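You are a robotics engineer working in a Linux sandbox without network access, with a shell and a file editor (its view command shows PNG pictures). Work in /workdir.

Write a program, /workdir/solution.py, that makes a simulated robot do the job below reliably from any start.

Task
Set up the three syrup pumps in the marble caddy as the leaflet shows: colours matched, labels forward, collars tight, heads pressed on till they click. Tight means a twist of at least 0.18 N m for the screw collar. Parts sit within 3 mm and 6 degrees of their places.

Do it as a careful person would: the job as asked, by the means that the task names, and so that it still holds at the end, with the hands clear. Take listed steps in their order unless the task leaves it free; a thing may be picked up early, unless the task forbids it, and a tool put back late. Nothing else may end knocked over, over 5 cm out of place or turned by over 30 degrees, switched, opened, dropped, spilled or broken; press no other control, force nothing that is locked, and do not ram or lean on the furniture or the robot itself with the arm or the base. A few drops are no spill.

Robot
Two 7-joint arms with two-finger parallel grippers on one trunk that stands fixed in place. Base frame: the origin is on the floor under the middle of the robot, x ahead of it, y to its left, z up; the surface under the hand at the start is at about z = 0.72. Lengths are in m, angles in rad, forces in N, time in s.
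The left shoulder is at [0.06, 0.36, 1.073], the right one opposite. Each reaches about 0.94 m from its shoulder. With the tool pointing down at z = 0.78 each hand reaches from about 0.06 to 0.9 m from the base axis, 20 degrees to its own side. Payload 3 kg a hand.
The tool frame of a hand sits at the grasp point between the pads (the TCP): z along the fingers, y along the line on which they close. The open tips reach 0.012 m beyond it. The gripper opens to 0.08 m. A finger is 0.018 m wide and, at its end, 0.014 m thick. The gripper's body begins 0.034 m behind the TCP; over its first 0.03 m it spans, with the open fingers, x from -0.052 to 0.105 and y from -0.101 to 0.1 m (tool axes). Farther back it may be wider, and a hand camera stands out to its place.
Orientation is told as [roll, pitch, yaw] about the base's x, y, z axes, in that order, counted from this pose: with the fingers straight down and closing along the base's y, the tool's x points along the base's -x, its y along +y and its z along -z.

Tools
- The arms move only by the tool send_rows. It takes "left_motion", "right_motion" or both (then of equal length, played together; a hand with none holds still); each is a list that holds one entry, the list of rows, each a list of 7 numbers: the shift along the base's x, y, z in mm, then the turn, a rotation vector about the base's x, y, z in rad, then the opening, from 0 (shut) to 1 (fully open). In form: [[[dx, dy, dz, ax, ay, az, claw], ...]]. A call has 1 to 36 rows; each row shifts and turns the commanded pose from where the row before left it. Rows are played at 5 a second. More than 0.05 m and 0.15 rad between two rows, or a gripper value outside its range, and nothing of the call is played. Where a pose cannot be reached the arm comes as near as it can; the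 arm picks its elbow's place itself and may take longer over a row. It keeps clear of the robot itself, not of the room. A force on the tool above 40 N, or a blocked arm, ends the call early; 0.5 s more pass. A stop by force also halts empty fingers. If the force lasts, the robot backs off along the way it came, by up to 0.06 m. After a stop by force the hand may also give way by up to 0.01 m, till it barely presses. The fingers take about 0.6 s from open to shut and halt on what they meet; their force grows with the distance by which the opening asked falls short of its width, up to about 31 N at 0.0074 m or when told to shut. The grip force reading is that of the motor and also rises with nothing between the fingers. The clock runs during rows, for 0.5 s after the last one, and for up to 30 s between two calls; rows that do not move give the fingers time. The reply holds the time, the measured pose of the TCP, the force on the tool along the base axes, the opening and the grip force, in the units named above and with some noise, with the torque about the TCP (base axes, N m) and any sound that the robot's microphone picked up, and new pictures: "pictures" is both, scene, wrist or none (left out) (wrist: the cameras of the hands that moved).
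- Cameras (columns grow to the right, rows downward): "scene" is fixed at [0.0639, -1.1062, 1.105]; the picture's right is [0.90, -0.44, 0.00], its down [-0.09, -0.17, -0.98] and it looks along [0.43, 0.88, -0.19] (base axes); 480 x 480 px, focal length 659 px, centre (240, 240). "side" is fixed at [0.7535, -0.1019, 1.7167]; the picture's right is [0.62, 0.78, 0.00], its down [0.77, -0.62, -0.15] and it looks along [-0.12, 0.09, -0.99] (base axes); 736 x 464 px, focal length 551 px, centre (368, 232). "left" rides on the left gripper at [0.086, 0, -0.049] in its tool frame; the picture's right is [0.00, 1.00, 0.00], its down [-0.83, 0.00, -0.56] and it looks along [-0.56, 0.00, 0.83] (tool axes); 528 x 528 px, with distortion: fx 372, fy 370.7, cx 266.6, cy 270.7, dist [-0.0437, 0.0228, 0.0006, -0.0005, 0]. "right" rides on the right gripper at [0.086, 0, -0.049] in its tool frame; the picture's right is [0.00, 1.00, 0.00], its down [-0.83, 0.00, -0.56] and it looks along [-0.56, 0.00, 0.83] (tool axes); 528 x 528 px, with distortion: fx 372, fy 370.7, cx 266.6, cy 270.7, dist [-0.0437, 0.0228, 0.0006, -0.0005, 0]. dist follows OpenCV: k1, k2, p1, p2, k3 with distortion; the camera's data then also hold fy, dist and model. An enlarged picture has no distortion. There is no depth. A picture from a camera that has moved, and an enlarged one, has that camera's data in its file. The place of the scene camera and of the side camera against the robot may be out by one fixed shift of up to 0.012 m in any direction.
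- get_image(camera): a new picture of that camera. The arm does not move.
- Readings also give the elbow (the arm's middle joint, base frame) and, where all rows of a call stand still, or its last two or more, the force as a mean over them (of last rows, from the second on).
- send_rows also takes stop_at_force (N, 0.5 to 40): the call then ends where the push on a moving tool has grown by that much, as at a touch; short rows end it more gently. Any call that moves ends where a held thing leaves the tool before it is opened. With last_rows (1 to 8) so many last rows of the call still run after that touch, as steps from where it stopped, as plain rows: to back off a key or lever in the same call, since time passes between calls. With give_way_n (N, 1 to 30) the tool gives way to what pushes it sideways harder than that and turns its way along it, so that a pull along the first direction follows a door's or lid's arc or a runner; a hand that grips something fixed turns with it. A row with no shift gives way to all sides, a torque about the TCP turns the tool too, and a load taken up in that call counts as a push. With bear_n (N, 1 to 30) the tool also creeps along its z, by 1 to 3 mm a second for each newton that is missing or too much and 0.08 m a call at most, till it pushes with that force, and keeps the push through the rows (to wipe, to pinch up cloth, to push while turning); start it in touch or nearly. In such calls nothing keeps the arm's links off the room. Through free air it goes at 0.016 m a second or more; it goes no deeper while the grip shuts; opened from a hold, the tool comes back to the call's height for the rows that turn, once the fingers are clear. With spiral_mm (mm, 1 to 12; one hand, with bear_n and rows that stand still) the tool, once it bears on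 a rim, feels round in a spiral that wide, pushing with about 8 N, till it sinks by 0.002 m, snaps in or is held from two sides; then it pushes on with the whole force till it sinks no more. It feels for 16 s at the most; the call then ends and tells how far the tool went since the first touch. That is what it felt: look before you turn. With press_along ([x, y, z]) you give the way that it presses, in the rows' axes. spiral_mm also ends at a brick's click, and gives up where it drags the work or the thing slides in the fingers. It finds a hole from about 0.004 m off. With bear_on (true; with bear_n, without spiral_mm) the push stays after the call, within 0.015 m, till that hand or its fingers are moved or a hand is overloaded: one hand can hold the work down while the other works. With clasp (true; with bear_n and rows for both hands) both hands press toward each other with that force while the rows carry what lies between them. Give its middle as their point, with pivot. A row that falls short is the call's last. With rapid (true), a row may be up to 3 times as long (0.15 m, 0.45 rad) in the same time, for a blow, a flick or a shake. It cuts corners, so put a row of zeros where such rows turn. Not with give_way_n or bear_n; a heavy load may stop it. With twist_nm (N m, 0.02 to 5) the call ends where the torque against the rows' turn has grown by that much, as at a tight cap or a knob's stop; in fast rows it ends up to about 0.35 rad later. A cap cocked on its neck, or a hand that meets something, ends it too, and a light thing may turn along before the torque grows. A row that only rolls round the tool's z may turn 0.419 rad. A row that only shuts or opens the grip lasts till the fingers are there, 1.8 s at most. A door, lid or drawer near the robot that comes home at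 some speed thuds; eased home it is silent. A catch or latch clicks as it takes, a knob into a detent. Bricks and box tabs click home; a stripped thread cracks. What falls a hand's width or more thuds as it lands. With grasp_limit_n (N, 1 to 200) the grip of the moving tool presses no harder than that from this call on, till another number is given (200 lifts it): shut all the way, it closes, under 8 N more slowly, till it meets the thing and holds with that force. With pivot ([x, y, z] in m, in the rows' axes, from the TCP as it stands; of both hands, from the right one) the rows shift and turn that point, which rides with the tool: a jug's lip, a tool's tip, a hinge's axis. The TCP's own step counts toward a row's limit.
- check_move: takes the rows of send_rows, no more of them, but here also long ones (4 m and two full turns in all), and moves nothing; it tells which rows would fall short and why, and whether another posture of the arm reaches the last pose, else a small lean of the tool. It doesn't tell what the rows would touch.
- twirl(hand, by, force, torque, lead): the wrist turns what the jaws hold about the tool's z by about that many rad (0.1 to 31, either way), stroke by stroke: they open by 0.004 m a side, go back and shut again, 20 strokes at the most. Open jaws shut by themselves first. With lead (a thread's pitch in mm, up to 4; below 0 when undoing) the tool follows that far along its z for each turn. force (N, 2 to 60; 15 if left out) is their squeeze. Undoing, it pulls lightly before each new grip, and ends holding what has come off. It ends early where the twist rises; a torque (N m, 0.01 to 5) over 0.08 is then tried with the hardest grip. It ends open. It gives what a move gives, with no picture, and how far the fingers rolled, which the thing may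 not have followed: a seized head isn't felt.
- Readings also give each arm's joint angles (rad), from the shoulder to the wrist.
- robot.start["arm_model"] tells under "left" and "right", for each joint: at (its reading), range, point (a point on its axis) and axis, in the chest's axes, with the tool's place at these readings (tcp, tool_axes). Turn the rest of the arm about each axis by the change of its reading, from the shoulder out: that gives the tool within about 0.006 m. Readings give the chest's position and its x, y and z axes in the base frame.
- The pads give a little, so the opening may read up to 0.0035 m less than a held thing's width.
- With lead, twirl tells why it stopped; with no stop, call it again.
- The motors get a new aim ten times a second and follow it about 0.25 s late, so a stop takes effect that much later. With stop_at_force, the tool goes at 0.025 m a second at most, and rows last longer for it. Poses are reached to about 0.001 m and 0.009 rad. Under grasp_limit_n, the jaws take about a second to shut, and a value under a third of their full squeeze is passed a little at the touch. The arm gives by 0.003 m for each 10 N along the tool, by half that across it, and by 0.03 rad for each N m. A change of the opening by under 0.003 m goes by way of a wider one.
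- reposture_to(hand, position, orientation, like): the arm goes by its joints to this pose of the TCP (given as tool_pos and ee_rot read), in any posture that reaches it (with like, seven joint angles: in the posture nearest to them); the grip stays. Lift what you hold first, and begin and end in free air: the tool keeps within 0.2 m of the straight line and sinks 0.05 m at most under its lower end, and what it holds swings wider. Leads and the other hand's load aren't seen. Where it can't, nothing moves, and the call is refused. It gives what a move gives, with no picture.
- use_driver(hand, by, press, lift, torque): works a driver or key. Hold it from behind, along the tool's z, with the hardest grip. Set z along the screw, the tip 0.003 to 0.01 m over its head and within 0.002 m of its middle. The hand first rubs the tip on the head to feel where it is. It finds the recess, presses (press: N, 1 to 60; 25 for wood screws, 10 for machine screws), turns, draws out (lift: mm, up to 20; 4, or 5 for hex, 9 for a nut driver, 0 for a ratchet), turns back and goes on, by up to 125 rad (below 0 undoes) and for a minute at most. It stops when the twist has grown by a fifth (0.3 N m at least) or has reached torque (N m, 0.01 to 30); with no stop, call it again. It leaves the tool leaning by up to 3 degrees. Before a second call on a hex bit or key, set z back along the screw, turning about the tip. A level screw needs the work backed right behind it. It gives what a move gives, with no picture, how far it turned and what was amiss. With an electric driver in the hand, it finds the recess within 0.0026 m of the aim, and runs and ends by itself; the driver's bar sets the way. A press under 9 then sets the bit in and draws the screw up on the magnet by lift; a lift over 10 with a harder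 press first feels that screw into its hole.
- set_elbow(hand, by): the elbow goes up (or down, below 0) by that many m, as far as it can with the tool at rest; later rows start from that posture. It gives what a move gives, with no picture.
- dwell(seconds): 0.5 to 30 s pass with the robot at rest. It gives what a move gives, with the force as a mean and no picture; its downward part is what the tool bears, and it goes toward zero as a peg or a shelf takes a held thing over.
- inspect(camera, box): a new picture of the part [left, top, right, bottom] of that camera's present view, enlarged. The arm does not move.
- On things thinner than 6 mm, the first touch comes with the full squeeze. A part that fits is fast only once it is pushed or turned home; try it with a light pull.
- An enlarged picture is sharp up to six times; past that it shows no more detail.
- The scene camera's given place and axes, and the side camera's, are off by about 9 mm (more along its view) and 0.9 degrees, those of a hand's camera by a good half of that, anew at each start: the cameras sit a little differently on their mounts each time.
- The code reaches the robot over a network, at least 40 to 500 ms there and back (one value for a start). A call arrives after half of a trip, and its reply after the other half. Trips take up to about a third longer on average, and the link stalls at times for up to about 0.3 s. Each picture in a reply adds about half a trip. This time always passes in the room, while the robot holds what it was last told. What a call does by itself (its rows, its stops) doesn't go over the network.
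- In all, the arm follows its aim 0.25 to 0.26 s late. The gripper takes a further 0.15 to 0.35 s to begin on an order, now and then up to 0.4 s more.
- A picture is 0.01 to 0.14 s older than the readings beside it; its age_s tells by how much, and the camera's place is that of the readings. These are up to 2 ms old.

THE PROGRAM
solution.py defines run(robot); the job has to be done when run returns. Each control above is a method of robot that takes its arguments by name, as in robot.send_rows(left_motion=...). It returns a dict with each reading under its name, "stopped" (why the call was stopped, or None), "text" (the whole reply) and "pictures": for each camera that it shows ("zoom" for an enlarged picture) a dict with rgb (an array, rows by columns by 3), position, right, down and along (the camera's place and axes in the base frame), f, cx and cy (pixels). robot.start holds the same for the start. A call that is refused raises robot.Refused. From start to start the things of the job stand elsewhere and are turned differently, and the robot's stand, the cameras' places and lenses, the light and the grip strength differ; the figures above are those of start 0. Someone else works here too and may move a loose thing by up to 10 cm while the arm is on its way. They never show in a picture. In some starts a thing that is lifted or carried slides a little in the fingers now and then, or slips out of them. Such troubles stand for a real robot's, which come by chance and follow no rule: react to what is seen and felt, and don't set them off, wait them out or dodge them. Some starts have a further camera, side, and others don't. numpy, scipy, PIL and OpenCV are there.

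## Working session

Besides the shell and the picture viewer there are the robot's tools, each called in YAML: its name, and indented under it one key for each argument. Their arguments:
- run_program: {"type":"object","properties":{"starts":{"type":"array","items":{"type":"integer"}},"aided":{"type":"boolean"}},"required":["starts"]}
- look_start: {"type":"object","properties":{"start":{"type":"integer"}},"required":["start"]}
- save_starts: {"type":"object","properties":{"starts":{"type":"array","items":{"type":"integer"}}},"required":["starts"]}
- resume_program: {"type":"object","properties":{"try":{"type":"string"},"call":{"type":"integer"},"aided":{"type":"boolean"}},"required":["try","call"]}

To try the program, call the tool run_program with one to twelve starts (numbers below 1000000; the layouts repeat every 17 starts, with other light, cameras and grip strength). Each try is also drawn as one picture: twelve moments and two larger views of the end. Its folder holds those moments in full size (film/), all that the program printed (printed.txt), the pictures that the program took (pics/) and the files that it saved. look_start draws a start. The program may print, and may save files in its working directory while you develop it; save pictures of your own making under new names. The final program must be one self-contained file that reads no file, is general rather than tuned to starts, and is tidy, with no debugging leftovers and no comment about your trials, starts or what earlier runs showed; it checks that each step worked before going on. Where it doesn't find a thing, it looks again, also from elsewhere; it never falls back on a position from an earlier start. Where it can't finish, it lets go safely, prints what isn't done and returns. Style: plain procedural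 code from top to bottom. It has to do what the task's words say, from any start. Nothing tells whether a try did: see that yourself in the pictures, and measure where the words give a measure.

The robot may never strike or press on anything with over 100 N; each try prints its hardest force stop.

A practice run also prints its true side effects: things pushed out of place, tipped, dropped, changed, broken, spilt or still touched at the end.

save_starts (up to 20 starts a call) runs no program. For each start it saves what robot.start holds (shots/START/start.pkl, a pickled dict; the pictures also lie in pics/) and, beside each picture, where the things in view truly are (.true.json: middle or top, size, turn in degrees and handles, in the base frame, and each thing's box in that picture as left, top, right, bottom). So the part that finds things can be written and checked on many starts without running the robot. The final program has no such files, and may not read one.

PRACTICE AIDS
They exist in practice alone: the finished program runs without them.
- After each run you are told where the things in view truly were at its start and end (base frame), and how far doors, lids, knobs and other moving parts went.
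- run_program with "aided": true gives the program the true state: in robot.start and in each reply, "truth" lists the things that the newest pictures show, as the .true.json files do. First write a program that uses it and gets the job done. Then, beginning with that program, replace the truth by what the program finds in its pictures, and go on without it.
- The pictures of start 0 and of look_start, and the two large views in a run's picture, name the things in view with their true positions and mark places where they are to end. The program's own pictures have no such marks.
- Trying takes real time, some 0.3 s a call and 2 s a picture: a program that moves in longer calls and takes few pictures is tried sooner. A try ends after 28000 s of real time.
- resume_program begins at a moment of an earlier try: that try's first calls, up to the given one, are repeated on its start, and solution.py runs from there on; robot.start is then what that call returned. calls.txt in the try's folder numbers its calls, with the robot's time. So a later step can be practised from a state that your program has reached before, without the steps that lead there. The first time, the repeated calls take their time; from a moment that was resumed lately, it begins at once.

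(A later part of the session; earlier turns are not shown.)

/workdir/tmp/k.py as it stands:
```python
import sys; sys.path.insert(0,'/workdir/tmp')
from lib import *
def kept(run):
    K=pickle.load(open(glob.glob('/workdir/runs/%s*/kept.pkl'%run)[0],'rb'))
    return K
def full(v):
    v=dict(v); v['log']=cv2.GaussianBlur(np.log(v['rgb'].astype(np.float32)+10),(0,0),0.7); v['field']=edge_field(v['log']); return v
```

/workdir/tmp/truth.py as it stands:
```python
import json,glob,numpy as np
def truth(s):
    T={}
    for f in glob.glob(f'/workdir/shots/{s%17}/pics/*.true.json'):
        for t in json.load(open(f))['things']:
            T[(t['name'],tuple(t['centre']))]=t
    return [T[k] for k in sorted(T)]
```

run_program:
  starts: [58,60,63,64,69,71,72]

```text
start 58: the program ran to its end; ended at 1600 s after 793 calls; force stops 0; side effects: none; picture: runs/030_start58/film.png
truly, at the start (base frame, m): marble syrup caddy middle [0.676, -0.022, 0.737], turned -90.0 degrees; square chocolate bottle middle [0.47, 0.137, 0.784], turned 163.0 degrees; brown neck ring middle [0.57, -0.051, 0.724], turned -6.0 degrees; syrup pump middle [0.63, 0.253, 0.801], turned -90.0 degrees; square caramel bottle middle [0.742, 0.178, 0.784], turned -180.0 degrees; orange neck ring middle [0.771, -0.076, 0.724], turned 80.0 degrees; syrup pump middle [0.695, 0.253, 0.801], turned -90.0 degrees; square vanilla bottle middle [0.561, -0.132, 0.784], turned -75.0 degrees; yellow neck ring middle [0.812, -0.007, 0.724], turned -35.0 degrees; syrup pump middle [0.76, 0.253, 0.801], turned -90.0 degrees; screw collar middle [0.478, 0.059, 0.729], turned -61.0 degrees; pump head middle [0.84, -0.164, 0.732], turned 118.0 degrees; screw collar middle [0.591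, 0.02, 0.729], turned -149.0 degrees; pump head middle [0.711, -0.211, 0.732], turned 115.0 degrees; screw collar middle [0.778, 0.07, 0.729], turned -3.0 degrees; pump head middle [0.581, -0.219, 0.732], turned 109.0 degrees
truly, at the end (base frame, m): marble syrup caddy middle [0.676, -0.022, 0.737], turned -90.0 degrees; square chocolate bottle middle [0.676, 0.063, 0.794], turned -92.0 degrees; brown neck ring middle [0.676, 0.063, 0.834], turned 15.0 degrees; syrup pump middle [0.676, -0.106, 0.819], turned -97.0 degrees; square caramel bottle middle [0.676, -0.022, 0.794], turned -92.0 degrees; orange neck ring middle [0.675, -0.022, 0.834], turned -7.0 degrees; syrup pump middle [0.676, -0.022, 0.819], turned -154.0 degrees; square vanilla bottle middle [0.676, -0.106, 0.794], turned -91.0 degrees; yellow neck ring middle [0.676, -0.107, 0.834], turned -51.0 degrees; syrup pump middle [0.675, 0.063, 0.819], turned -115.0 degrees; screw collar middle [0.676, -0.022, 0.853], turned -56.0 degrees; pump head middle [0.664, -0.106, 0.89], turned -89.0 degrees; screw collar middle [0.676, -0.106, 0.853], turned 175.0 degrees; pump head middle [0.663, 0.063, 0.89], turned -90.0 degrees; screw collar middle [0.676, 0.063, 0.853], turned 6.0 degrees; pump head middle [0.663, -0.022, 0.89], turned -89.0 degrees

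start 60: the program ran to its end; ended at 1739 s after 871 calls; force stops 0; side effects: none; picture: runs/030_start60/film.png
truly, at the start (base frame, m): marble syrup caddy middle [0.539, -0.025, 0.737], turned 164.0 degrees; square chocolate bottle middle [0.837, 0.15, 0.784], turned 1.0 degrees; brown neck ring middle [0.834, -0.203, 0.724], turned 104.0 degrees; syrup pump middle [0.552, 0.185, 0.801], turned -88.0 degrees; square caramel bottle middle [0.733, 0.087, 0.784], turned 65.0 degrees; orange neck ring middle [0.834, 0.002, 0.724], turned -30.0 degrees; syrup pump middle [0.617, 0.187, 0.801], turned -88.0 degrees; square vanilla bottle middle [0.729, -0.029, 0.784], turned 158.0 degrees; yellow neck ring middle [0.635, -0.227, 0.724], turned 24.0 degrees; syrup pump middle [0.682, 0.19, 0.801], turned -88.0 degrees; screw collar middle [0.846, -0.352, 0.729], turned 132.0 degrees; pump head middle [0.581, -0.139, 0.732], turned -78.0 degrees; screw collar middle [0.484, -0.221, 0.729], turned 54.0 degrees; pump head middle [0.699, -0.352, 0.732], turned 103.0 degrees; screw collar middle [0.74, -0.228, 0.729], turned 26.0 degrees; pump head middle [0.814, -0.095, 0.732], turned 111.0 degrees
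truly, at the end (base frame, m): marble syrup caddy middle [0.539, -0.025, 0.737], turned 164.0 degrees; square chocolate bottle middle [0.621, -0.049, 0.794], turned 162.0 degrees; brown neck ring middle [0.621, -0.048, 0.834], turned -158.0 degrees; syrup pump middle [0.621, -0.048, 0.819], turned -130.0 degrees; square caramel bottle middle [0.539, -0.025, 0.794], turned 162.0 degrees; orange neck ring middle [0.538, -0.025, 0.834], turned 133.0 degrees; syrup pump middle [0.539, -0.025, 0.819], turned -121.0 degrees; square vanilla bottle middle [0.458, -0.001, 0.794], turned 162.0 degrees; yellow neck ring middle [0.458, 0.0, 0.834], turned 101.0 degrees; syrup pump middle [0.458, -0.001, 0.819], turned -140.0 degrees; screw collar middle [0.621, -0.049, 0.853], turned -144.0 degrees; pump head middle [0.625, -0.036, 0.89], turned 163.0 degrees; screw collar middle [0.458, -0.001, 0.853], turned 86.0 degrees; pump head middle [0.461, 0.011, 0.89], turned 164.0 degrees; screw collar middle [0.539, -0.025, 0.853], turned 71.0 degrees; pump head middle [0.543, -0.013, 0.89], turned 164.0 degrees

start 63: the program ran to its end; ended at 1579 s after 793 calls; force stops 0; side effects: none; picture: runs/030_start63/film.png
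truly, at the start (base frame, m): marble syrup caddy middle [0.658, 0.02, 0.737], turned -95.0 degrees; square chocolate bottle middle [0.766, 0.105, 0.784], turned -141.0 degrees; brown neck ring middle [0.476, -0.018, 0.724], turned 96.0 degrees; syrup pump middle [0.53, 0.24, 0.801], turned -95.0 degrees; square caramel bottle middle [0.796, 0.205, 0.784], turned -132.0 degrees; orange neck ring middle [0.448, 0.08, 0.724], turned -65.0 degrees; syrup pump middle [0.595, 0.234, 0.801], turned -95.0 degrees; square vanilla bottle middle [0.488, 0.15, 0.784], turned -176.0 degrees; yellow neck ring middle [0.556, 0.116, 0.724], turned 163.0 degrees; syrup pump middle [0.659, 0.229, 0.801], turned -95.0 degrees; screw collar middle [0.542, -0.076, 0.729], turned -158.0 degrees; pump head middle [0.445, -0.136, 0.732], turned 50.0 degrees; screw collar middle [0.562, -0.196, 0.729], turned -111.0 degrees; pump head middle [0.763, -0.217, 0.732], turned -68.0 degrees; screw collar middle [0.745, -0.034, 0.729], turned 92.0 degrees; pump head middle [0.645, -0.172, 0.732], turned 129.0 degrees
truly, at the end (base frame, m): marble syrup caddy middle [0.658, 0.02, 0.737], turned -95.0 degrees; square chocolate bottle middle [0.665, 0.105, 0.794], turned -96.0 degrees; brown neck ring middle [0.665, 0.105, 0.834], turned 124.0 degrees; syrup pump middle [0.666, 0.105, 0.819], turned -108.0 degrees; square caramel bottle middle [0.658, 0.02, 0.794], turned -96.0 degrees; orange neck ring middle [0.659, 0.02, 0.834], turned -64.0 degrees; syrup pump middle [0.658, 0.019, 0.819], turned -152.0 degrees; square vanilla bottle middle [0.651, -0.065, 0.794], turned -97.0 degrees; yellow neck ring middle [0.651, -0.064, 0.834], turned -175.0 degrees; syrup pump middle [0.651,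 -0.064, 0.819], turned -146.0 degrees; screw collar middle [0.658, 0.02, 0.853], turned -156.0 degrees; pump head middle [0.639, -0.063, 0.89], turned -95.0 degrees; screw collar middle [0.651, -0.065, 0.853], turned -120.0 degrees; pump head middle [0.653, 0.106, 0.89], turned -95.0 degrees; screw collar middle [0.665, 0.105, 0.853], turned 155.0 degrees; pump head middle [0.645, 0.02, 0.89], turned -94.0 degrees

start 64: the program ran to its end; ended at 1663 s after 762 calls; force stops 0; side effects: none; picture: runs/030_start64/film.png
truly, at the start (base frame, m): marble syrup caddy middle [0.701, 0.052, 0.737], turned 99.0 degrees; square chocolate bottle middle [0.81, 0.253, 0.784], turned 29.0 degrees; brown neck ring middle [0.522, -0.196, 0.724], turned 161.0 degrees; syrup pump middle [0.581, 0.229, 0.801], turned -88.0 degrees; square caramel bottle middle [0.389, 0.145, 0.784], turned -175.0 degrees; orange neck ring middle [0.785, -0.126, 0.724], turned -27.0 degrees; syrup pump middle [0.646, 0.231, 0.801], turned -88.0 degrees; square vanilla bottle middle [0.563, -0.059, 0.784], turned 47.0 degrees; yellow neck ring middle [0.591, 0.129, 0.724], turned -111.0 degrees; syrup pump middle [0.711, 0.234, 0.801], turned -88.0 degrees; screw collar middle [0.592, -0.272, 0.729], turned 61.0 degrees; pump head middle [0.872, -0.261, 0.732], turned 33.0 degrees; screw collar middle [0.416, 0.06, 0.729], turned 83.0 degrees; pump head middle [0.568, 0.043, 0.732], turned -44.0 degrees; screw collar middle [0.713, -0.185, 0.729], turned -129.0 degrees; pump head middle [0.68, -0.316, 0.732], turned 112.0 degrees
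truly, at the end (base frame, m): marble syrup caddy middle [0.702, 0.052, 0.737], turned 99.0 degrees; square chocolate bottle middle [0.714, -0.032, 0.794], turned 96.0 degrees; brown neck ring middle [0.714, -0.032, 0.834], turned 164.0 degrees; syrup pump middle [0.689, 0.136, 0.819], turned -124.0 degrees; square caramel bottle middle [0.702, 0.052, 0.794], turned 97.0 degrees; orange neck ring middle [0.702, 0.052, 0.834], turned 32.0 degrees; syrup pump middle [0.702, 0.051, 0.819], turned -130.0 degrees; square vanilla bottle middle [0.689, 0.136, 0.794], turned 97.0 degrees; yellow neck ring middle [0.688, 0.136, 0.834], turned 27.0 degrees; syrup pump middle [0.715, -0.032, 0.819], turned -90.0 degrees; screw collar middle [0.714, -0.032, 0.853], turned -168.0 degrees; pump head middle [0.714, 0.053, 0.89], turned 98.0 degrees; screw collar middle [0.689, 0.136, 0.853], turned 94.0 degrees; pump head middle [0.727, -0.03, 0.89], turned 98.0 degrees; screw collar middle [0.702, 0.052, 0.853], turned -153.0 degrees; pump head middle [0.702, 0.138, 0.89], turned 99.0 degrees

start 69: the program ran to its end; ended at 2070 s after 939 calls; force stops 0; side effects: none; picture: runs/030_start69/film.png
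truly, at the start (base frame, m): marble syrup caddy middle [0.703, 0.087, 0.737], turned -93.0 degrees; square chocolate bottle middle [0.447, 0.307, 0.784], turned 15.0 degrees; brown neck ring middle [0.831, 0.022, 0.724], turned -159.0 degrees; syrup pump middle [0.558, 0.288, 0.801], turned -77.0 degrees; square caramel bottle middle [0.612, 0.108, 0.784], turned 12.0 degrees; orange neck ring middle [0.853, 0.109, 0.724], turned 18.0 degrees; syrup pump middle [0.621, 0.303, 0.801], turned -77.0 degrees; square vanilla bottle middle [0.82, 0.189, 0.784], turned -165.0 degrees; yellow neck ring middle [0.524, -0.065, 0.724], turned 41.0 degrees; syrup pump middle [0.684, 0.318, 0.801], turned -77.0 degrees; screw collar middle [0.661, -0.102, 0.729], turned 116.0 degrees; pump head middle [0.603, 0.014, 0.732], turned 22.0 degrees; screw collar middle [0.794, 0.083, 0.729], turned -99.0 degrees; pump head middle [0.448, -0.064, 0.732], turned 43.0 degrees; screw collar middle [0.743, -0.122, 0.729], turned 149.0 degrees; pump head middle [0.848, -0.147, 0.732], turned 50.0 degrees
truly, at the end (base frame, m): marble syrup caddy middle [0.704, 0.087, 0.737], turned -93.0 degrees; square chocolate bottle middle [0.709, 0.172, 0.794], turned -95.0 degrees; brown neck ring middle [0.709, 0.171, 0.834], turned 107.0 degrees; syrup pump middle [0.709, 0.172, 0.819], turned -83.0 degrees; square caramel bottle middle [0.704, 0.086, 0.794], turned -95.0 degrees; orange neck ring middle [0.704, 0.087, 0.834], turned 76.0 degrees; syrup pump middle [0.698, 0.002, 0.819], turned -103.0 degrees; square vanilla bottle middle [0.698, 0.002, 0.794], turned -95.0 degrees; yellow neck ring middle [0.699, 0.002, 0.834], turned 4.0 degrees; syrup pump middle [0.703, 0.087, 0.819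], turned -98.0 degrees; screw collar middle [0.709, 0.172, 0.853], turned 121.0 degrees; pump head middle [0.691, 0.088, 0.89], turned -93.0 degrees; screw collar middle [0.704, 0.086, 0.853], turned 122.0 degrees; pump head middle [0.686, 0.002, 0.89], turned -94.0 degrees; screw collar middle [0.698, 0.002, 0.853], turned 146.0 degrees; pump head middle [0.696, 0.173, 0.89], turned -93.0 degrees
the chocolate ring isn't where it was
stopped in row 2 (left hand): the force on the tool changed by as much as was asked; the commanded pose now lies on the row's line, as far along as the tool got
stopped in row 2 (left hand): the held thing left the tool; the commanded pose is now the measured one

start 71: the program ran to its end; ended at 1785 s after 915 calls; force stops 0; side effects: none; picture: runs/030_start71/film.png
truly, at the start (base frame, m): marble syrup caddy middle [0.803, -0.014, 0.737], turned 83.0 degrees; square chocolate bottle middle [0.598, 0.156, 0.784], turned -93.0 degrees; brown neck ring middle [0.679, -0.027, 0.724], turned -26.0 degrees; syrup pump middle [0.6, 0.251, 0.801], turned -87.0 degrees; square caramel bottle middle [0.776, 0.177, 0.784], turned -67.0 degrees; orange neck ring middle [0.584, 0.065, 0.724], turned 175.0 degrees; syrup pump middle [0.665, 0.254, 0.801], turned -87.0 degrees; square vanilla bottle middle [0.681, 0.05, 0.784], turned -8.0 degrees; yellow neck ring middle [0.62, -0.31, 0.724], turned -164.0 degrees; syrup pump middle [0.73, 0.257, 0.801], turned -87.0 degrees; screw collar middle [0.903, -0.291, 0.729], turned -133.0 degrees; pump head middle [0.549, -0.34, 0.732], turned 85.0 degrees; screw collar middle [0.803, -0.255, 0.729], turned -80.0 degrees; pump head middle [0.683, -0.241, 0.732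], turned 12.0 degrees; screw collar middle [0.601, -0.076, 0.729], turned -83.0 degrees; pump head middle [0.592, -0.143, 0.732], turned -75.0 degrees
truly, at the end (base frame, m): marble syrup caddy middle [0.803, -0.014, 0.737], turned 83.0 degrees; square chocolate bottle middle [0.792, -0.098, 0.794], turned 81.0 degrees; brown neck ring middle [0.792, -0.098, 0.834], turned -3.0 degrees; syrup pump middle [0.792, -0.098, 0.819], turned -63.0 degrees; square caramel bottle middle [0.803, -0.014, 0.794], turned 80.0 degrees; orange neck ring middle [0.802, -0.014, 0.834], turned 144.0 degrees; syrup pump middle [0.814, 0.07, 0.819], turned 6.0 degrees; square vanilla bottle middle [0.814, 0.07, 0.794], turned 81.0 degrees; yellow neck ring middle [0.815, 0.071, 0.834], turned -131.0 degrees; syrup pump middle [0.803, -0.014, 0.819], turned -78.0 degrees; screw collar middle [0.803, -0.014, 0.853], turned 119.0 degrees; pump head middle [0.815, -0.015, 0.89], turned 83.0 degrees; screw collar middle [0.792, -0.098, 0.853], turned -108.0 degrees; pump head middle [0.804, -0.1, 0.89], turned 81.0 degrees; screw collar middle [0.814, 0.07, 0.853], turned -50.0 degrees; pump head middle [0.827, 0.069, 0.89], turned 83.0 degrees

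start 72: the program ran to its end; ended at 1602 s after 813 calls; force stops 0; side effects: none; picture: runs/030_start72/film.png
truly, at the start (base frame, m): marble syrup caddy middle [0.625, -0.03, 0.737], turned -86.0 degrees; square chocolate bottle middle [0.765, -0.02, 0.784], turned -161.0 degrees; brown neck ring middle [0.698, 0.16, 0.724], turned 26.0 degrees; syrup pump middle [0.574, 0.255, 0.801], turned -92.0 degrees; square caramel bottle middle [0.499, 0.109, 0.784], turned -166.0 degrees; orange neck ring middle [0.454, -0.025, 0.724], turned -110.0 degrees; syrup pump middle [0.639, 0.253, 0.801], turned -92.0 degrees; square vanilla bottle middle [0.727, 0.056, 0.784], turned -68.0 degrees; yellow neck ring middle [0.539, -0.23, 0.724], turned -33.0 degrees; syrup pump middle [0.704, 0.251, 0.801], turned -92.0 degrees; screw collar middle [0.467, -0.251, 0.729], turned 36.0 degrees; pump head middle [0.821, -0.229, 0.732], turned 72.0 degrees; screw collar middle [0.638, -0.205, 0.729], turned -67.0 degrees; pump head middle [0.773, -0.093, 0.732], turned -61.0 degrees; screw collar middle [0.705, -0.212, 0.729], turned 89.0 degrees; pump head middle [0.688, -0.312, 0.732], turned 124.0 degrees
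truly, at the end (base frame, m): marble syrup caddy middle [0.625, -0.029, 0.737], turned -86.0 degrees; square chocolate bottle middle [0.62, 0.055, 0.794], turned -88.0 degrees; brown neck ring middle [0.621, 0.055, 0.834], turned -131.0 degrees; syrup pump middle [0.62, 0.056, 0.819], turned -140.0 degrees; square caramel bottle middle [0.626, -0.029, 0.794], turned -88.0 degrees; orange neck ring middle [0.626, -0.03, 0.834], turned -123.0 degrees; syrup pump middle [0.631, -0.114, 0.819], turned -138.0 degrees; square vanilla bottle middle [0.631, -0.114, 0.794], turned -88.0 degrees; yellow neck ring middle [0.632, -0.114, 0.834], turned -24.0 degrees; syrup pump middle [0.625, -0.03, 0.819], turned -140.0 degrees; screw collar middle [0.631, -0.114, 0.853], turned 28.0 degrees; pump head middle [0.608, 0.055, 0.89], turned -86.0 degrees; screw collar middle [0.626, -0.029, 0.853], turned -110.0 degrees; pump head middle [0.613, -0.031, 0.89], turned -86.0 degrees; screw collar middle [0.62, 0.055, 0.853], turned 21.0 degrees; pump head middle [0.618, -0.115, 0.89], turned -85.0 degrees
```

```bash
cd /workdir && for s in 58 60 63 64 69 71 72; do echo "== $s"; grep -nE "TROUBLE|reply|END|SLID|straighten|over |edge" runs/030_start$s/out.txt | grep -v "None snap\|None click" | cut -c1-220; done
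```

```text
== 58
53: 272   89   straighten [0.15, -0.04, 0.091, 2.068, 0.003, 1.011, -0.021] None
271:1068  539   edge [-2.579  0.296  0.   ] [-1.775  0.85   4.475]
313:1223  618   edge [-6.304  0.686  0.   ] [-1.1    1.325  5.05 ]
405:1553  773   edge [-0.238 -0.962  0.   ] [-1.2    1.15   4.975]
418:1600  793 END real 1915 s cpu 180 15 done
== 60
43: 211   72   straighten [0.562, -0.059, 0.012, 2.101, 0.059, 0.956, -0.333] None
179: 720  335   straighten [-0.035, 0.019, 0.305, 1.969, -0.005, 1.157, -0.335] None
247: 975  496   edge [-16.889  -0.427   0.   ] [-0.325 -1.775  5.55 ]
273:1092  547   straighten [-0.3, 0.016, 0.492, 1.974, -0.003, 1.15, -0.764] None
291:1150  579   straighten [0.161, 0.017, 0.452, 1.972, -0.007, 1.152, -3.279] None
327:1317  663   edge [-0.757  0.324  0.   ] [-2.2   -1.45   6.775]
437:1701  851   edge [-6.792 -4.082  0.   ] [-1.55  -1.225  5.25 ]
450:1739  871 END real 2041 s cpu 195 15 done
== 63
61: 274  101   edge [-10.027   2.671   0.   ] [ 0.35  -0.075 -2.   ]
215: 843  441   edge [-14.253   4.646   0.   ] [-0.825  0.975  7.25 ]
242: 986  506   straighten [0.031, 0.017, 0.284, 1.974, -0.003, 1.15, -0.813] None
335:1366  687   edge [-0.447  0.714  0.   ] [-1.45 -1.3   4.85]
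400:1579  793 END real 1878 s cpu 166 15 done
== 64
212: 823  409   edge [-8.692  4.614  0.   ] [-0.  -1.7  4.7]
290:1161  554   edge [-2.054  3.132  0.   ] [-1.125 -0.95   4.8  ]
295:1172  558   straighten [0.374, 0.014, 0.091, 1.976, 0.002, 1.15, -2.382] None
344:1383  639   straighten [0.087, -0.072, 0.005, 2.124, 0.145, 0.927, -0.686] None
416:1663  762 END real 1924 s cpu 178 15 done
== 69
78: 364  135 TROUBLE the chocolate ring isn't where it was
121: 597  208   straighten [0.56, 0.017, 0.344, 1.974, -0.009, 1.152, 0.733] None
139: 662  243   straighten [0.295, 0.017, 0.192, 1.972, -0.003, 1.155, -0.642] None
162: 734  286 TROUBLE stopped in row 2 (left hand): the force on the tool changed by as much as was asked; the commanded pose now lies on the row's line, as far along as the tool got
164: 737  289     reply: stopped in row 2 (left hand): the held thing left the tool; the commanded pose is now the measured one None
165: 737  289 TROUBLE stopped in row 2 (left hand): the held thing left the tool; the commanded pose is now the measured one
322:1319  588   SLID
371:1504  679   straighten [0.452, 0.016, 0.066, 1.974, -0.003, 1.152, -2.07] None
447:1809  819   edge [-3.035 -2.325  0.   ] [-1.225  0.325  4.7  ]
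477:1885  856   edge [-0.873  0.633  0.   ] [-1.725  0.425  5.35 ]
517:2029  921   edge [ 1.576 -0.194  0.   ] [-0.85   0.875  5.075]
530:2070  939 END real 2379 s cpu 337 15 done
== 71
138: 590  264   straighten [0.724, -0.009, -0.225, 2.012, -0.019, 1.093, 0.332] None
321:1315  653   edge [-2.152  5.022  0.   ] [-1.95  -0.975  3.525]
468:1784  915 END real 2122 s cpu 163 15 done
== 72
43: 218   72   straighten [0.548, -0.099, -0.164, 2.178, -0.145, 0.833, -2.674] None
54: 272   94   straighten [1.456, 0.023, -0.641, 1.97, 0.014, 1.155, 0.812] None
155: 631  310   straighten [0.105, 0.017, 0.079, 1.97, -0.002, 1.155, -0.515] None
207: 824  428   straighten [0.307, 0.014, -0.045, 1.974, 0.002, 1.154, -0.789] None
224: 868  454   edge [-7.5    2.011  0.   ] [-1.35  -0.8    4.075]
264:1020  528   edge [-10.367  -1.797   0.   ] [-0.4   -0.925  3.725]
304:1172  602   edge [-4.707 -5.618  0.   ] [-0.55 -0.2   4.7 ]
375:1422  729   edge [ 1.361  0.563 -0.   ] [-1.4 -0.7  5.7]
379:1435  733   straighten [0.501, 0.017, 0.14, 1.97, -0.005, 1.155, 0.469] None
400:1514  766   straighten [0.628, 0.021, -0.267, 1.969, 0.003, 1.155, -0.864] None
417:1560  795   edge [-2.594 -0.39   0.   ] [-0.8   -0.675  5.225]
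430:1602  813 END real 1984 s cpu 194 15 done
```

View /workdir/runs/030_start69/film.png

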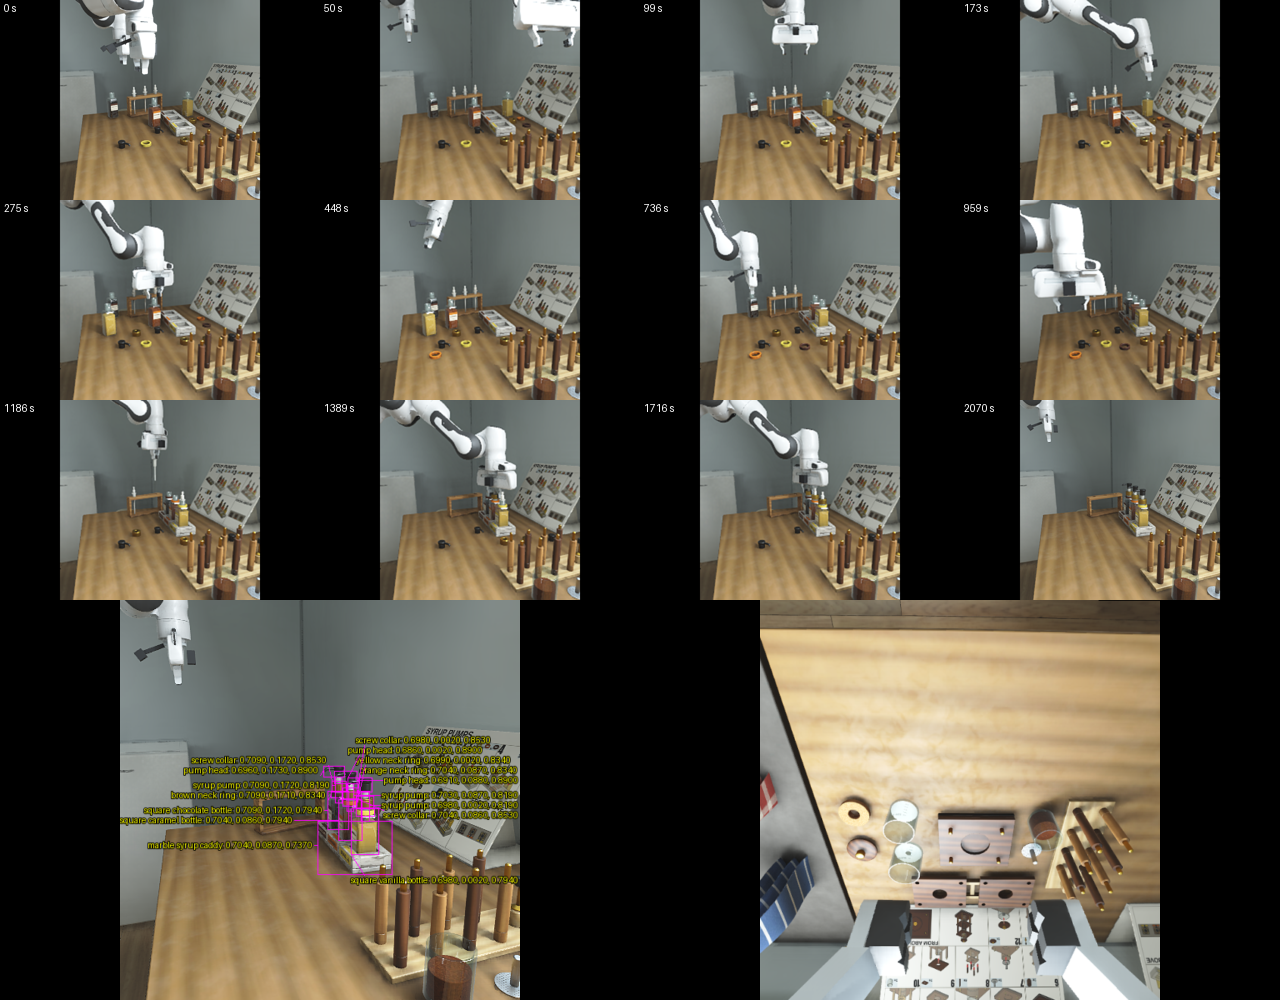

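```bash
cd /workdir && sed -n '70,100p;152,200p;315,328p' runs/030_start69/out.txt | cut -c1-240
```

```text
 337  125   travel left [ 0.41  -0.109  0.756] [ 0.     0.499 -2.705] miss [ 0.52  -0.868 -0.1  ] [ 0.001  0.005 -0.002] [0.625, 0.731, 0.405, 1.963, -1.22, 0.82, -0.761]
 338  126   hold 0.0 1.09 1.09 0.037 #14
 342  129   set down [-0.021 -0.079  0.1  ]
 346  131   confirm the caramel ring 1.01 1.01 [ 0.41 -0.11  0.72] shift [-0.316 -0.498  0.   ] 0.0 #15
 346  131 transfer the chocolate ring [0.831 0.021 0.72 ] {'cost': 5.79, 'hand': 'left', 'pitch': 0.4, 'grip': 'ring', 'pick_yaw': 2.79, 'place_yaw': 2.97, 'spot': [0.58, -0.11, 0.72]}
 360  134   travel left [0.831 0.021 0.821] [ 0.     0.4   -3.491] miss [ 0.502  0.455 -0.295] [-0.004  0.007 -0.004] [0.08, 1.23, 0.576, 1.023, -0.827, 0.667, -2.719]
 360  134   confirm the chocolate ring 1.11 1.11 [0.831 0.022 0.72 ] shift [-0.042  0.638  0.   ] 0.0 #16
 364  135   confirm the chocolate ring 0.61 0.06 [0.831 0.022 0.72 ] shift [-0.029  0.127  0.   ] 0.0 #17
 364  135 TROUBLE the chocolate ring isn't where it was
 365  136   scene 0.0539 (array([0.831, 0.022, 0.749]), array([-0.003,  0.4  , -3.489])) #18
 384  142   travel right [ 0.439 -0.325  1.08 ] [ 0.   0.4 -0.1] miss [-0.002 -0.175 -0.1  ] [ 0.005 -0.002  0.004] [-0.333, -0.284, 0.361, 2.29, 0.141, 1.517, 0.058]
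 449  165   travel left [0.441 0.295 1.08 ] [0.  0.4 0.1] miss [-0.598  0.125 -0.4  ] [0.007 0.    0.003] [-0.834, -0.398, 0.869, 2.264, 0.305, 1.562, -0.035]
 500  184   find caddy [1.371 0.956 0.829]
 500  184   find bottle [1.034 0.968 0.959 0.436 0.396 0.368 0.358 0.325 0.316 0.286]
 500  184   find pump [0.93  0.922 0.884 0.555 0.461 0.396 0.29 ]
 500  184   find collar [1.328 1.312 1.295 0.913 0.735 0.701 0.591]
 500  184   find ring [1.261 1.145 0.922 0.442]
 500  184   find head [1.218 1.197 1.155 0.537 0.528]
 500  184   shades [ 1.561  0.078  1.826  0.462 -0.018  1.051]
 500  184   label [ 1.098 -0.009  0.1    0.1  ]
 500  184   label [ 0.001 -0.006  0.447  0.1  ]
 500  184   label [ 1.25  -0.062 -0.007  0.   ]
 500  184   shades [-0.618  1.045 -0.019  0.13  -0.08   0.496]
 500  184 stock table 0.7196 [0, 1, 2] 
   a caddy [703.642  86.323 719.638] -93 
   the chocolate bottle [447.602 306.93  719.638] 13 
   the vanilla bottle [409.594  80.645 719.638] -164 
   the caramel bottle [509.289 122.43  719.638] 11 
   a pump [620.966 301.967 727.638] 0 
   a pump [684.178 317.411 727.638] 0 
   a pump [558.074 286.934 727.638] 0 
 705  273   insert [0. 0.] [0.062 0.043]
 705  273   left 0.2
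 710  275   confirm the caramel bottle 0.96 0.96 [0.703 0.086 0.73 ] shift [-0.328 -0.134  0.   ] 0.0 #36
 710  275   placed [-0.266 -0.091] 0.1
 710  275 transfer the chocolate bottle [0.448 0.307 0.72 ] {'cost': -0.35, 'hand': 'left', 'pitch': 0.0, 'grip': 'bottle', 'pick_yaw': 0.0, 'place_yaw': None, 'pocket': 0}
 720  278   travel left [0.448 0.307 0.923] [ 0.  0. -0.] miss [-0.202  0.47  -0.438] [0.002 0.005 0.   ] [0.007, -0.201, 0.134, 2.737, 0.044, 0.609, 0.103]
 720  278   confirm the chocolate bottle 0.89 0.89 [0.447 0.307 0.72 ] shift [-0.337  0.071  0.   ] 1.5 #37
 724  279   confirm the chocolate bottle 0.99 0.93 [0.448 0.307 0.72 ] shift [0.387 0.075 0.   ] -0.0 #38
 730  284   down [ 0.448 -0.376 -0.138] [0.0, -0.4, -0.2]
 732  285   shut 0.0239 22.6
 734  286 TROUBLE stopped in row 2 (left hand): the force on the tool changed by as much as was asked; the commanded pose now lies on the row's line, as far along as the tool got
 734  287   scene 0.024 (array([0.449, 0.307, 0.858]), array([ 0.   , -0.001, -0.   ])) #39
 737  289     reply: stopped in row 2 (left hand): the held thing left the tool; the commanded pose is now the measured one None
 737  289 TROUBLE stopped in row 2 (left hand): the held thing left the tool; the commanded pose is now the measured one
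 751  296   travel right [ 0.406 -0.274  1.08 ] [ 0.   0.4 -0.3] miss [-0.067  0.23   0.5  ] [0.    0.005 0.001] [-0.185, -0.38, 0.304, 2.386, 0.257, 1.508, 0.309]
 816  319   travel left [0.414 0.246 1.08 ] [0.  0.4 0.3] miss [-0.133  0.13   0.3  ] [-0.003  0.001 -0.002] [0.017, -0.328, 0.176, 2.353, 0.239, 1.478, 0.407]
 866  338   find caddy [1.104 0.769 0.728]
 866  338   stack the caramel bottle 1.01
 866  338   stack the vanilla bottle 1.04
 866  338   find bottle [1.058 0.399 0.376 0.354 0.294 0.294 0.248]
 866  338   find pump [0.945 0.921 0.907 0.514 0.388 0.375 0.241]
 866  338   find collar [1.351 1.346 1.307 0.93  0.805 0.673 0.668 0.494 0.443]
 866  338   find ring [1.288 1.176 1.053 0.952 0.639 0.437]
 866  338   find head [1.247 1.234 1.11  0.587]
 866  338   shades [ 1.514  0.088  1.801  0.495 -0.074  1.154]
 866  338   label [ 1.164 -0.064  0.1   -0.009]
 866  338   shades [-0.696  1.06 ]
 866  338 stock table 0.7196 [0, 1, 2] 
   a caddy [703.813  86.147 719.638] -93 
   the vanilla bottle [698.218   2.902 729.638] -93 
   the caramel bottle [702.912  86.038 729.638] -93 
   the chocolate bottle [448.331 306.716 719.638] 13 
   a pump [557.935 287.1   727.638] 0 
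   a pump [684.182 317.267 727.638] 0 
   a pump [621.2   302.24  727.638] 0 
   a collar [ 660.997 -102.998  719.638] 0 
   a collar [ 742.874 -122.317  719.638] 0 
   a collar [510.837  31.051 719.638] 0 
   the vanilla ring [524.534 -65.306 719.638] 0 
   the caramel ring [ 410.    -110.     719.638] 0 
   the chocolate ring [ 580.679 -109.063  719.638] 0 
   a head [439.195 -54.924 719.638] 43 
   a head [598.073  25.056 719.638] 22 
   a head [ 838.957 -139.114  719.638] 51
 866  338 transfer the chocolate bottle [0.448 0.307 0.72 ] {'cost': -0.35, 'hand': 'left', 'pitch': 0.0, 'grip': 'bottle', 'pick_yaw': 0.0, 'place_yaw': None, 'pocket': 0}
 905  340   travel left [0.448 0.307 0.923] [ 0.  0. -0.] miss [-0.131 -0.416  0.162] [ 0.002  0.    -0.002] [-0.161, -0.209, 0.314, 2.737, 0.112, 0.607, 0.054]
 905  340   confirm the chocolate bottle 0.92 0.92 [0.448 0.307 0.72 ] shift [-0.496  0.061  0.   ] 1.3 #40
 909  341   confirm the chocolate bottle 1.02 0.95 [0.448 0.307 0.72 ] shift [0.422 0.119 0.   ] 0.0 #41
 917  348   down [ 0.343 -0.696 -0.738] [0.4, -0.1, -0.2]
1301  579   travel left [0.511 0.031 0.823] [ 0.     0.    -1.396] miss [ 0.463 -0.951 -0.338] [ 0.     0.002 -0.002] [0.291, 0.471, 0.323, 2.175, -0.288, 0.538, -0.567]
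1301  579   confirm a collar 1.32 1.32 [0.511 0.031 0.72 ] shift [0.012 0.044 0.   ] 0.0 #88
1305  580   confirm a collar 1.33 1.19 [0.511 0.031 0.72 ] shift [-0.116  0.002  0.   ] 0.0 #89
1309  583   down [0.467 0.303 0.162] [0.0, 1.7, 0.1]
1311  584   shut 0.0339 23.0
1319  588   travel left [0.703 0.086 0.95 ] [ 0.     0.005 -1.047] miss [-0.204 -0.714 -0.302] [-0.003 -0.001 -0.003] [0.187, 0.599, 0.267, 1.548, -0.175, 1.023, -0.55]
1319  588   hold 2.5 1.17 0.26 0.0338 #90
1319  588   SLID
1319  588   shown 139
1319  588   confirm the caramel pump 0.72 0.72 [0.703 0.086 0.746] shift [0.033 0.054 0.   ] 0.0 #91
1321  589   hold 0.0 1.13 1.13 0.0338 #92
1321  589   shown 102
1321  589   confirm the caramel pump 0.76 0.71 [0.703 0.086 0.746] shift [0.114 0.145 0.   ] 0.0 #93
1332  599   insert [0. 0.] [-0.211 -0.388]
```

```bash
cd /workdir && for f in runs/0{1,2,3}*/out.txt; do n=$(grep -c "left the tool\|slipped out\|SLID" $f); if [ $n -gt 0 ]; then echo "== $f"; grep -n "reply.*left the tool\|slipped out\|SLID" $f | cut -c1-150 | while IFS=: read ln rest; do prev=$(head -n $ln $f | grep "transfer" | tail -1 | cut -c1-60); echo "   $rest || $prev"; done; fi; done; ls runs | wc -l
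```

```text
== runs/019_start36/out.txt
    668  182     reply: stopped in row 8 (left hand): the held thing left the tool; the commanded pose is now the measured one thud ||  630  173 transfer the chocolate ring [0.436 0.101 0.72 ] {'
== runs/019_start39/out.txt
    295   78     reply: stopped in row 1 (left hand): the held thing left the tool; the commanded pose is now the measured one None ||  243   66 transfer the caramel bottle [0.474 0.17  0.719] {'
== runs/024_start52/out.txt
    380  133     reply: stopped in row 8 (left hand): the held thing left the tool; the commanded pose is now the measured one None ||  342  121 transfer the chocolate ring [0.831 0.023 0.72 ] {'
    698  260   SLID ||  666  247 transfer the chocolate bottle [0.447 0.308 0.72 ] 
== runs/024_start59/out.txt
    258   88   SLID ||  225   76 transfer the vanilla bottle [0.408 0.121 0.72 ] {'
== runs/027_start5/out.txt
    338  114     reply: stopped in row 6 (right hand): the held thing left the tool; the commanded pose is now the measured one None || 
== runs/029_start15/out.txt
    829  325     reply: stopped in row 17 (right hand): the held thing left the tool; the commanded pose is now the measured one thud, thud ||  756  309 transfer a fallen pump [0.317 0.276 0.72 ] {'cost'
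== runs/030_start69/out.txt
    737  289     reply: stopped in row 2 (left hand): the held thing left the tool; the commanded pose is now the measured one None ||  710  275 transfer the chocolate bottle [0.448 0.307 0.72 ] 
   1319  588   SLID || 1289  577 transfer a collar [0.511 0.031 0.72 ] {'cost': -0.
87
```

```bash
cd /workdir && cat tmp/t22.py; ls runs/030_start69; ls runs/030_start69/pics | wc -l; sed -n 280,295p runs/030_start69/calls.txt | cut -c1-300
```

```text
from k import *
# usage: run idx[+idx] ... ; overlays
run=sys.argv[1]; K=kept(run); ims=[]
half=float(os.environ.get('HALF',0)) or None
for a in sys.argv[2:]:
    if a.startswith('r'): K=kept(a[1:]); continue
    items=[]
    for i in map(int,a.split('+')):
        kind,p,R,v=K[i]
        M=LIFTED_PUMP if (kind=='pump' and v['width']<0.016) else NEAR_PUMP if kind=='pump' else MODELS[kind]
        if not items: v0=v
        else:
            if kind=='caddy': M=M[np.linalg.norm((p+M[:,:3]@R.T/1000-items[0][1])[:,:2],axis=1)<0.045]
            if kind=='bottle': M=MOUTH
        items.append((M,p,R))
    ims.append(overlay(v0,items,size=int(os.environ.get('SIZE',640)),half=half))
grid(ims,int(os.environ.get('COLS',3)))
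calls.txt
film
film.png
kept.pkl
out.txt
pics
printed.txt
snaps.pkl
solution.py
494
280 725.5 s send_rows
281 726.7 s send_rows
282 727.9 s send_rows
283 729.0 s send_rows
284 730.2 s send_rows
285 731.6 s send_rows
286 733.5 s send_rows
287 734.5 s send_rows
288 735.5 s send_rows
289 736.8 s send_rows
290 737.7 s send_rows
291 739.4 s send_rows
292 741.3 s send_rows
293 743.4 s send_rows
294 746.6 s send_rows
295 750.0 s send_rows
```

```bash
cd /workdir/tmp && export OMP_NUM_THREADS=1 OPENBLAS_NUM_THREADS=1; cat k.py | head -60; HALF=260 SIZE=520 python t22.py 030_start69 16 17 39
```

```text
import sys; sys.path.insert(0,'/workdir/tmp')
from lib import *
def kept(run):
    K=pickle.load(open(glob.glob('/workdir/runs/%s*/kept.pkl'%run)[0],'rb'))
    return K
def full(v):
    v=dict(v); v['log']=cv2.GaussianBlur(np.log(v['rgb'].astype(np.float32)+10),(0,0),0.7); v['field']=edge_field(v['log']); return v
```

View /workdir/tmp/a.png

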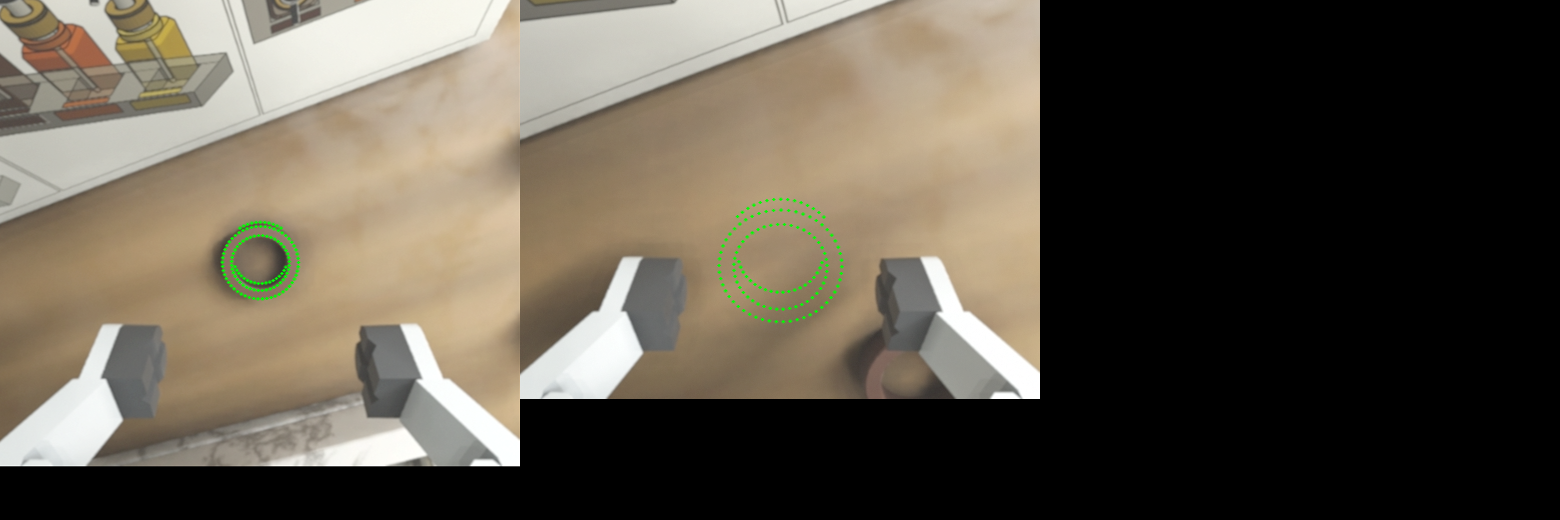

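```bash
cd /workdir/tmp && cat t9.py lib.py; ls -t | head -30; nproc; free -g | head -2
```

```text
from lib import *
def world(l):
    T=true_things(l); S.update(table=0.72,held=None,colours=[0,1,2])
    S['things']=[dict(kind=q['kind'],p=q['p'],R=spin(q['yaw']),colour=q['colour'],pocket=None,moves=0) for q in T]
    S['caddy']=[t for t in S['things'] if t['kind']=='caddy'][0]
    P=np.load(SETS[l]+'/cloud.npy'); top=height_map(S['things'],False)
    S['clutter']=P[P[:,2]>np.maximum(widened(top,0.016)[cells(P)]+0.012,np.where(widened(top,0.03)[cells(P)]>0,0.745,0))]
    xy=np.array([t['p'][:2] for t in S['things']]); S['extent']=(xy.min(0),xy.max(0))
def apply(t,pl):
    o=' %.1f'%pl['cost']+('%s%+d'%(pl['hand'][0],round(pl['pitch']*10)) if pl['pitch'] else '')
    if 'spot' in pl:
        t.update(p=pl['spot'],R=spin(pl['place_yaw']-pl['pick_yaw'])@t['R'],moves=t['moves']+1); return ' <%s%s @%.2f,%.2f>'%(pl['grip'][0],o,*pl['spot'][:2])
    t.update(p=over(t['kind'],pl['pocket'],DONE[t['kind']]),R=S['caddy']['R'],pocket=pl['pocket']); return o
def simulate():
    out=''
    while (t:=next_to_clear()): out+=apply(t,aside_plan(t,seat_costs(t,1)))
    for kind in STEPS:
        out+=' |'+kind[0].upper()
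        while loose(kind): out+=apply(*next_transfer(kind))
    return out
if __name__=='__main__':
  for l in map(int,sys.argv[1:]):
    world(l); t0=time.time(); out=simulate()
    print(l,'%ds'%(time.time()-t0),out,flush=True)
import sys,glob,pickle,time,os
for f in sorted(glob.glob('/workdir/src/[a-z]_*.py')): exec(compile(open(f).read(),f,'exec'))
from truth import truth
def note(*a,keep=None): print(*a)
np.set_printoptions(precision=2,suppress=True,linewidth=220)
SETS={int(d.split('start')[1])%17:d for d in glob.glob('/workdir/runs/01[234]_start*')}
def load(l):
    d=SETS[l]; S['mount']={h:np.zeros(6) for h in HANDS}; c=d+'/mount.pkl'
    if os.path.exists(c): S['mount']=pickle.load(open(c,'rb'))
    V=[make_view(h,{'pictures':{h:pic},h+'_tool_pos':p,h+'_ee_rot':a,h+'_gripper_width':0.08}) for h,pic,p,a,q,e in pickle.load(open(d+'/log.pkl','rb'))]
    if not os.path.exists(c):
        t=time.time(); ok=calibrate(V); pickle.dump(S['mount'],open(c,'wb')); print(l,ok,'%.1f'%(time.time()-t),S['mount']['right']*1000,S['mount']['left']*1000)
    return V
def save(f,im): cv2.imwrite(f,np.ascontiguousarray(im[...,::-1]))
def grid(ims,cols,f='/workdir/tmp/a.png'):
    ims=list(ims)
    while len(ims)%cols: ims.append(ims[0]*0)
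    save(f,np.vstack([np.hstack(ims[i:i+cols]) for i in range(0,len(ims),cols)]))
def true_things(l):
    T=[]
    for t in truth(l):
        n=t['name']; k=[w for w in ('caddy','bottle','ring','collar','head','pump') if w in n][0]
        p=np.array(t['centre'],float); p[2]-=t['size'][2]/2; y=np.radians(t['yaw'])
        if k=='head': p[:2]-=0.0125*np.array([np.sin(y),-np.cos(y)])
        c=[i for i,w in enumerate((('choc','brown'),('caramel','orange'),('vanilla','yellow'))) if any(q in n for q in w)]
        T.append(dict(kind=k,p=p,yaw=y,colour=c[0] if c else None))
    return T
X0=np.array([-1.79,-1.11,1.77,2.25,-1.84,-5.47,1.45,1.97,10.57,2.16,-6.48,-9.24])/1000
def old(run,i,w=0.08):
    tag,h,pic,(p,R)=pickle.load(open('/workdir/runs/%s_start0/log.pkl'%run,'rb'))[i]
    S['mount']={'left':X0[:6],'right':X0[6:]}
    return make_view(h,{'pictures':{h:pic},h+'_tool_pos':p,h+'_ee_rot':Rotation.from_matrix(R).as_euler('xyz'),h+'_gripper_width':w})
def overlay(v,items,size=500,half=None,gain=True):
    px=[edge_pixels(m,p,R,v)[1] for m,p,R in items]; a=np.vstack(px)
    if not len(a): return np.zeros((size,size,3),np.uint8)
    c=(a.min(0)+a.max(0))/2; h=half or (a.max(0)-a.min(0)).max()/2*1.25+4; k=size/2/h
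    im=cv2.warpAffine(v['rgb'],np.array([[k,0,size/2-k*c[0]],[0,k,size/2-k*c[1]]]),(size,size),flags=cv2.INTER_CUBIC)
    if gain: im=np.clip(255*(im/np.percentile(im,99.5))**0.7,0,255).astype(np.uint8)
    for q,col in zip(px,[(0,255,0),(255,0,255),(0,255,255),(255,0,0)]*4):
        for u in (q-c)*k+size/2: cv2.circle(im,(int(u[0]*16),int(u[1]*16)),16,col,-1,cv2.LINE_AA,4)
    return im
a.png
x2.py
o1.txt
b.png
o2.txt
t41.py
ed.py
stat.py
t40.py
heads.pkl
t39.py
t38.py
rand0.pkl
rand1.pkl
t37.py
rows.npy
t36.py
t35.py
x1.py
t34.py
t33.py
e1.py
t32.py
top.txt
t31.py
t30.py
t29.py
fingers.pkl
t28.py
t27.py
2
               total        used        free      shared  buff/cache   available
Mem:               3           0           3           0           0           3
```

```bash
cd /workdir/tmp && head -30 t37.py t38.py t39.py | cut -c1-220; cat truth.py; cat t17.py
```

```text
==> t37.py <==
from t9 import *
import lib
rng=np.random.default_rng(int(sys.argv[1])); out=[]
lib.PITCHES=np.arange(-10,11)/10; P=lib.PITCHES
for l in range(int(sys.argv[1]),17,2):
    world(l); fixed=loose('caddy','pump'); c=S['caddy']
    top=height_map(fixed); dt=[cv2.distanceTransform((top<0.72+h).astype(np.uint8),cv2.DIST_L2,5)*2 for h in (0.025,0.07)]
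    lo,hi=S['extent']
    n=0;tot=0
    while n<16:
        p=np.r_[rng.uniform([0.38,lo[1]-0.01],[hi[0]+0.01,hi[1]]),0.72]
        if dt[0][cells(p)]<30 or dt[1][cells(p)]<42: continue
        tot+=1
        if dt[1][cells(p)]>110 and p[0]<0.8: continue
        n+=1
        for kind in ('ring','head'):
            c_=site_costs(kind,p,fixed)
            out.append((l,kind,p,dt[1][cells(p)],c_))
    print(l,tot,flush=True)
pickle.dump(out,open('rand%s.pkl'%sys.argv[1],'wb'))

==> t38.py <==
from lib import *
D=sum([pickle.load(open('rand%d.pkl'%i,'rb')) for i in (0,1)],[]); P=np.arange(-10,11)/10
for lim in (0.6,0.8,1.0):
    m=abs(P)<=lim+1e-6
    r=np.array([c[:,m].min() for l,k,p,d,c in D if k=='ring']); print(lim,'ring',len(r),'inf',np.isinf(r).sum(),'>6',(r>6).sum())
    for a1,a2 in ((0.58,2),(0.58,0.97),(0.77,0.97),(0.86,0.97),(0.86,0.93),(2,2)):
        r=[]
        for l,k,p,d,c in D:
            if k=='head':
                for h in np.radians(np.arange(2,180,15)):
                    al=abs(np.cos(YAWS-h)); r.append(c[:,m][:,:,(al<=a1)|(al>=a2)].min())
        r=np.array(r); print('   head',a1,a2,'inf %.1f >6 %.1f'%(np.isinf(r).sum()/12,(r>6).sum()/12))
print([(l,k,p[:2].round(2).tolist(),int(d)) for l,k,p,d,c in D if np.isinf(c.min())])

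==> t39.py <==
from k import *
from scipy.optimize import minimize
D=[]
for d in sorted(glob.glob('/workdir/runs/02[46]_start*')):
    l=int(d.split('start')[1])%17; T=[t for t in true_things(l) if t['kind']=='head']
    for i,(kind,p,R,v) in enumerate(pickle.load(open(d+'/kept.pkl','rb'))):
        if kind=='head' and v['width']>0.035:
            t=min(T,key=lambda t:np.linalg.norm(t['p']-p)); ok=p[2]<0.73 and np.linalg.norm(t['p']-p)<0.003 and abs(wrap(t['yaw']-heading(R)))<0.2
            if ok or p[2]>0.8:
                v=full(v); v.pop('log'); D.append((d[-2:],i,p,R,v,t if ok else None))
print(len(D))
def nozzle(q): return rod((0,-q[0],q[1]),(0,-q[2],q[3]),q[4],spacing=1.5)
def sc(m): return np.mean([match(m,p,R,[v]) for _,_,p,R,v,_ in D[::2]])
r=minimize(lambda q:-sc(rod((0,-31.5,q[0]),(0,-35.5,q[1]),q[2],spacing=1)),[18,13,2.8],method='Nelder-Mead',options=dict(initial_simplex=np.array([18,13,2.8])+np.vstack([np.zeros(3),np.diag([2,2,0.4])]),maxfev=120)); pri
r=minimize(lambda q:-sc(rod((0,-15,q[0]),(0,-29,q[1]),q[2],spacing=2)),[19.4,19.4,2.9],method='Nelder-Mead',options=dict(initial_simplex=np.array([19.4,19.4,2.9])+np.vstack([np.zeros(3),np.diag([1,1,0.4])]),maxfev=120));
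pickle.dump(D,open('heads.pkl','wb'))
import json,glob,numpy as np
def truth(s):
    T={}
    for f in glob.glob(f'/workdir/shots/{s%17}/pics/*.true.json'):
        for t in json.load(open(f))['things']:
            T[(t['name'],tuple(t['centre']))]=t
    return [T[k] for k in sorted(T)]
from lib import *
import lib, cProfile, pstats
for l in map(int,sys.argv[1:]):
    V=load(l); lib.survey=lambda: V; lib.view_from=lambda *a: []; lib.calibrate=lambda v: None
    S.update(reply={'t':0},held=None,table=0.7205,things=[],caddy=None,colours=None,clutter=np.zeros((0,3)),extent=None)
    T=true_things(l); rf=refit; out={}
    def spy(thing,views,reach,lift=0.0):
        p,R,s=rf(thing,views,reach,lift); u=min(T,key=lambda u:np.linalg.norm(u['p']-p))
        if s>0.55: out.setdefault(thing['kind'],[]).append('%.2f %s %.0f(%.0f)'%(s,u['kind'],1000*np.linalg.norm((u['p']-p)[:2]),1000*np.linalg.norm((u['p']-thing['p'])[:2])))
        return p,R,s
    lib.refit=spy; lib.note=lambda *a,keep=None: print(*a) if 'label' in a[0] else None
    pr=cProfile.Profile(); pr.enable(); take_stock(); pr.disable(); lib.refit=rf
    for k in out: print(l,k,out[k])
```

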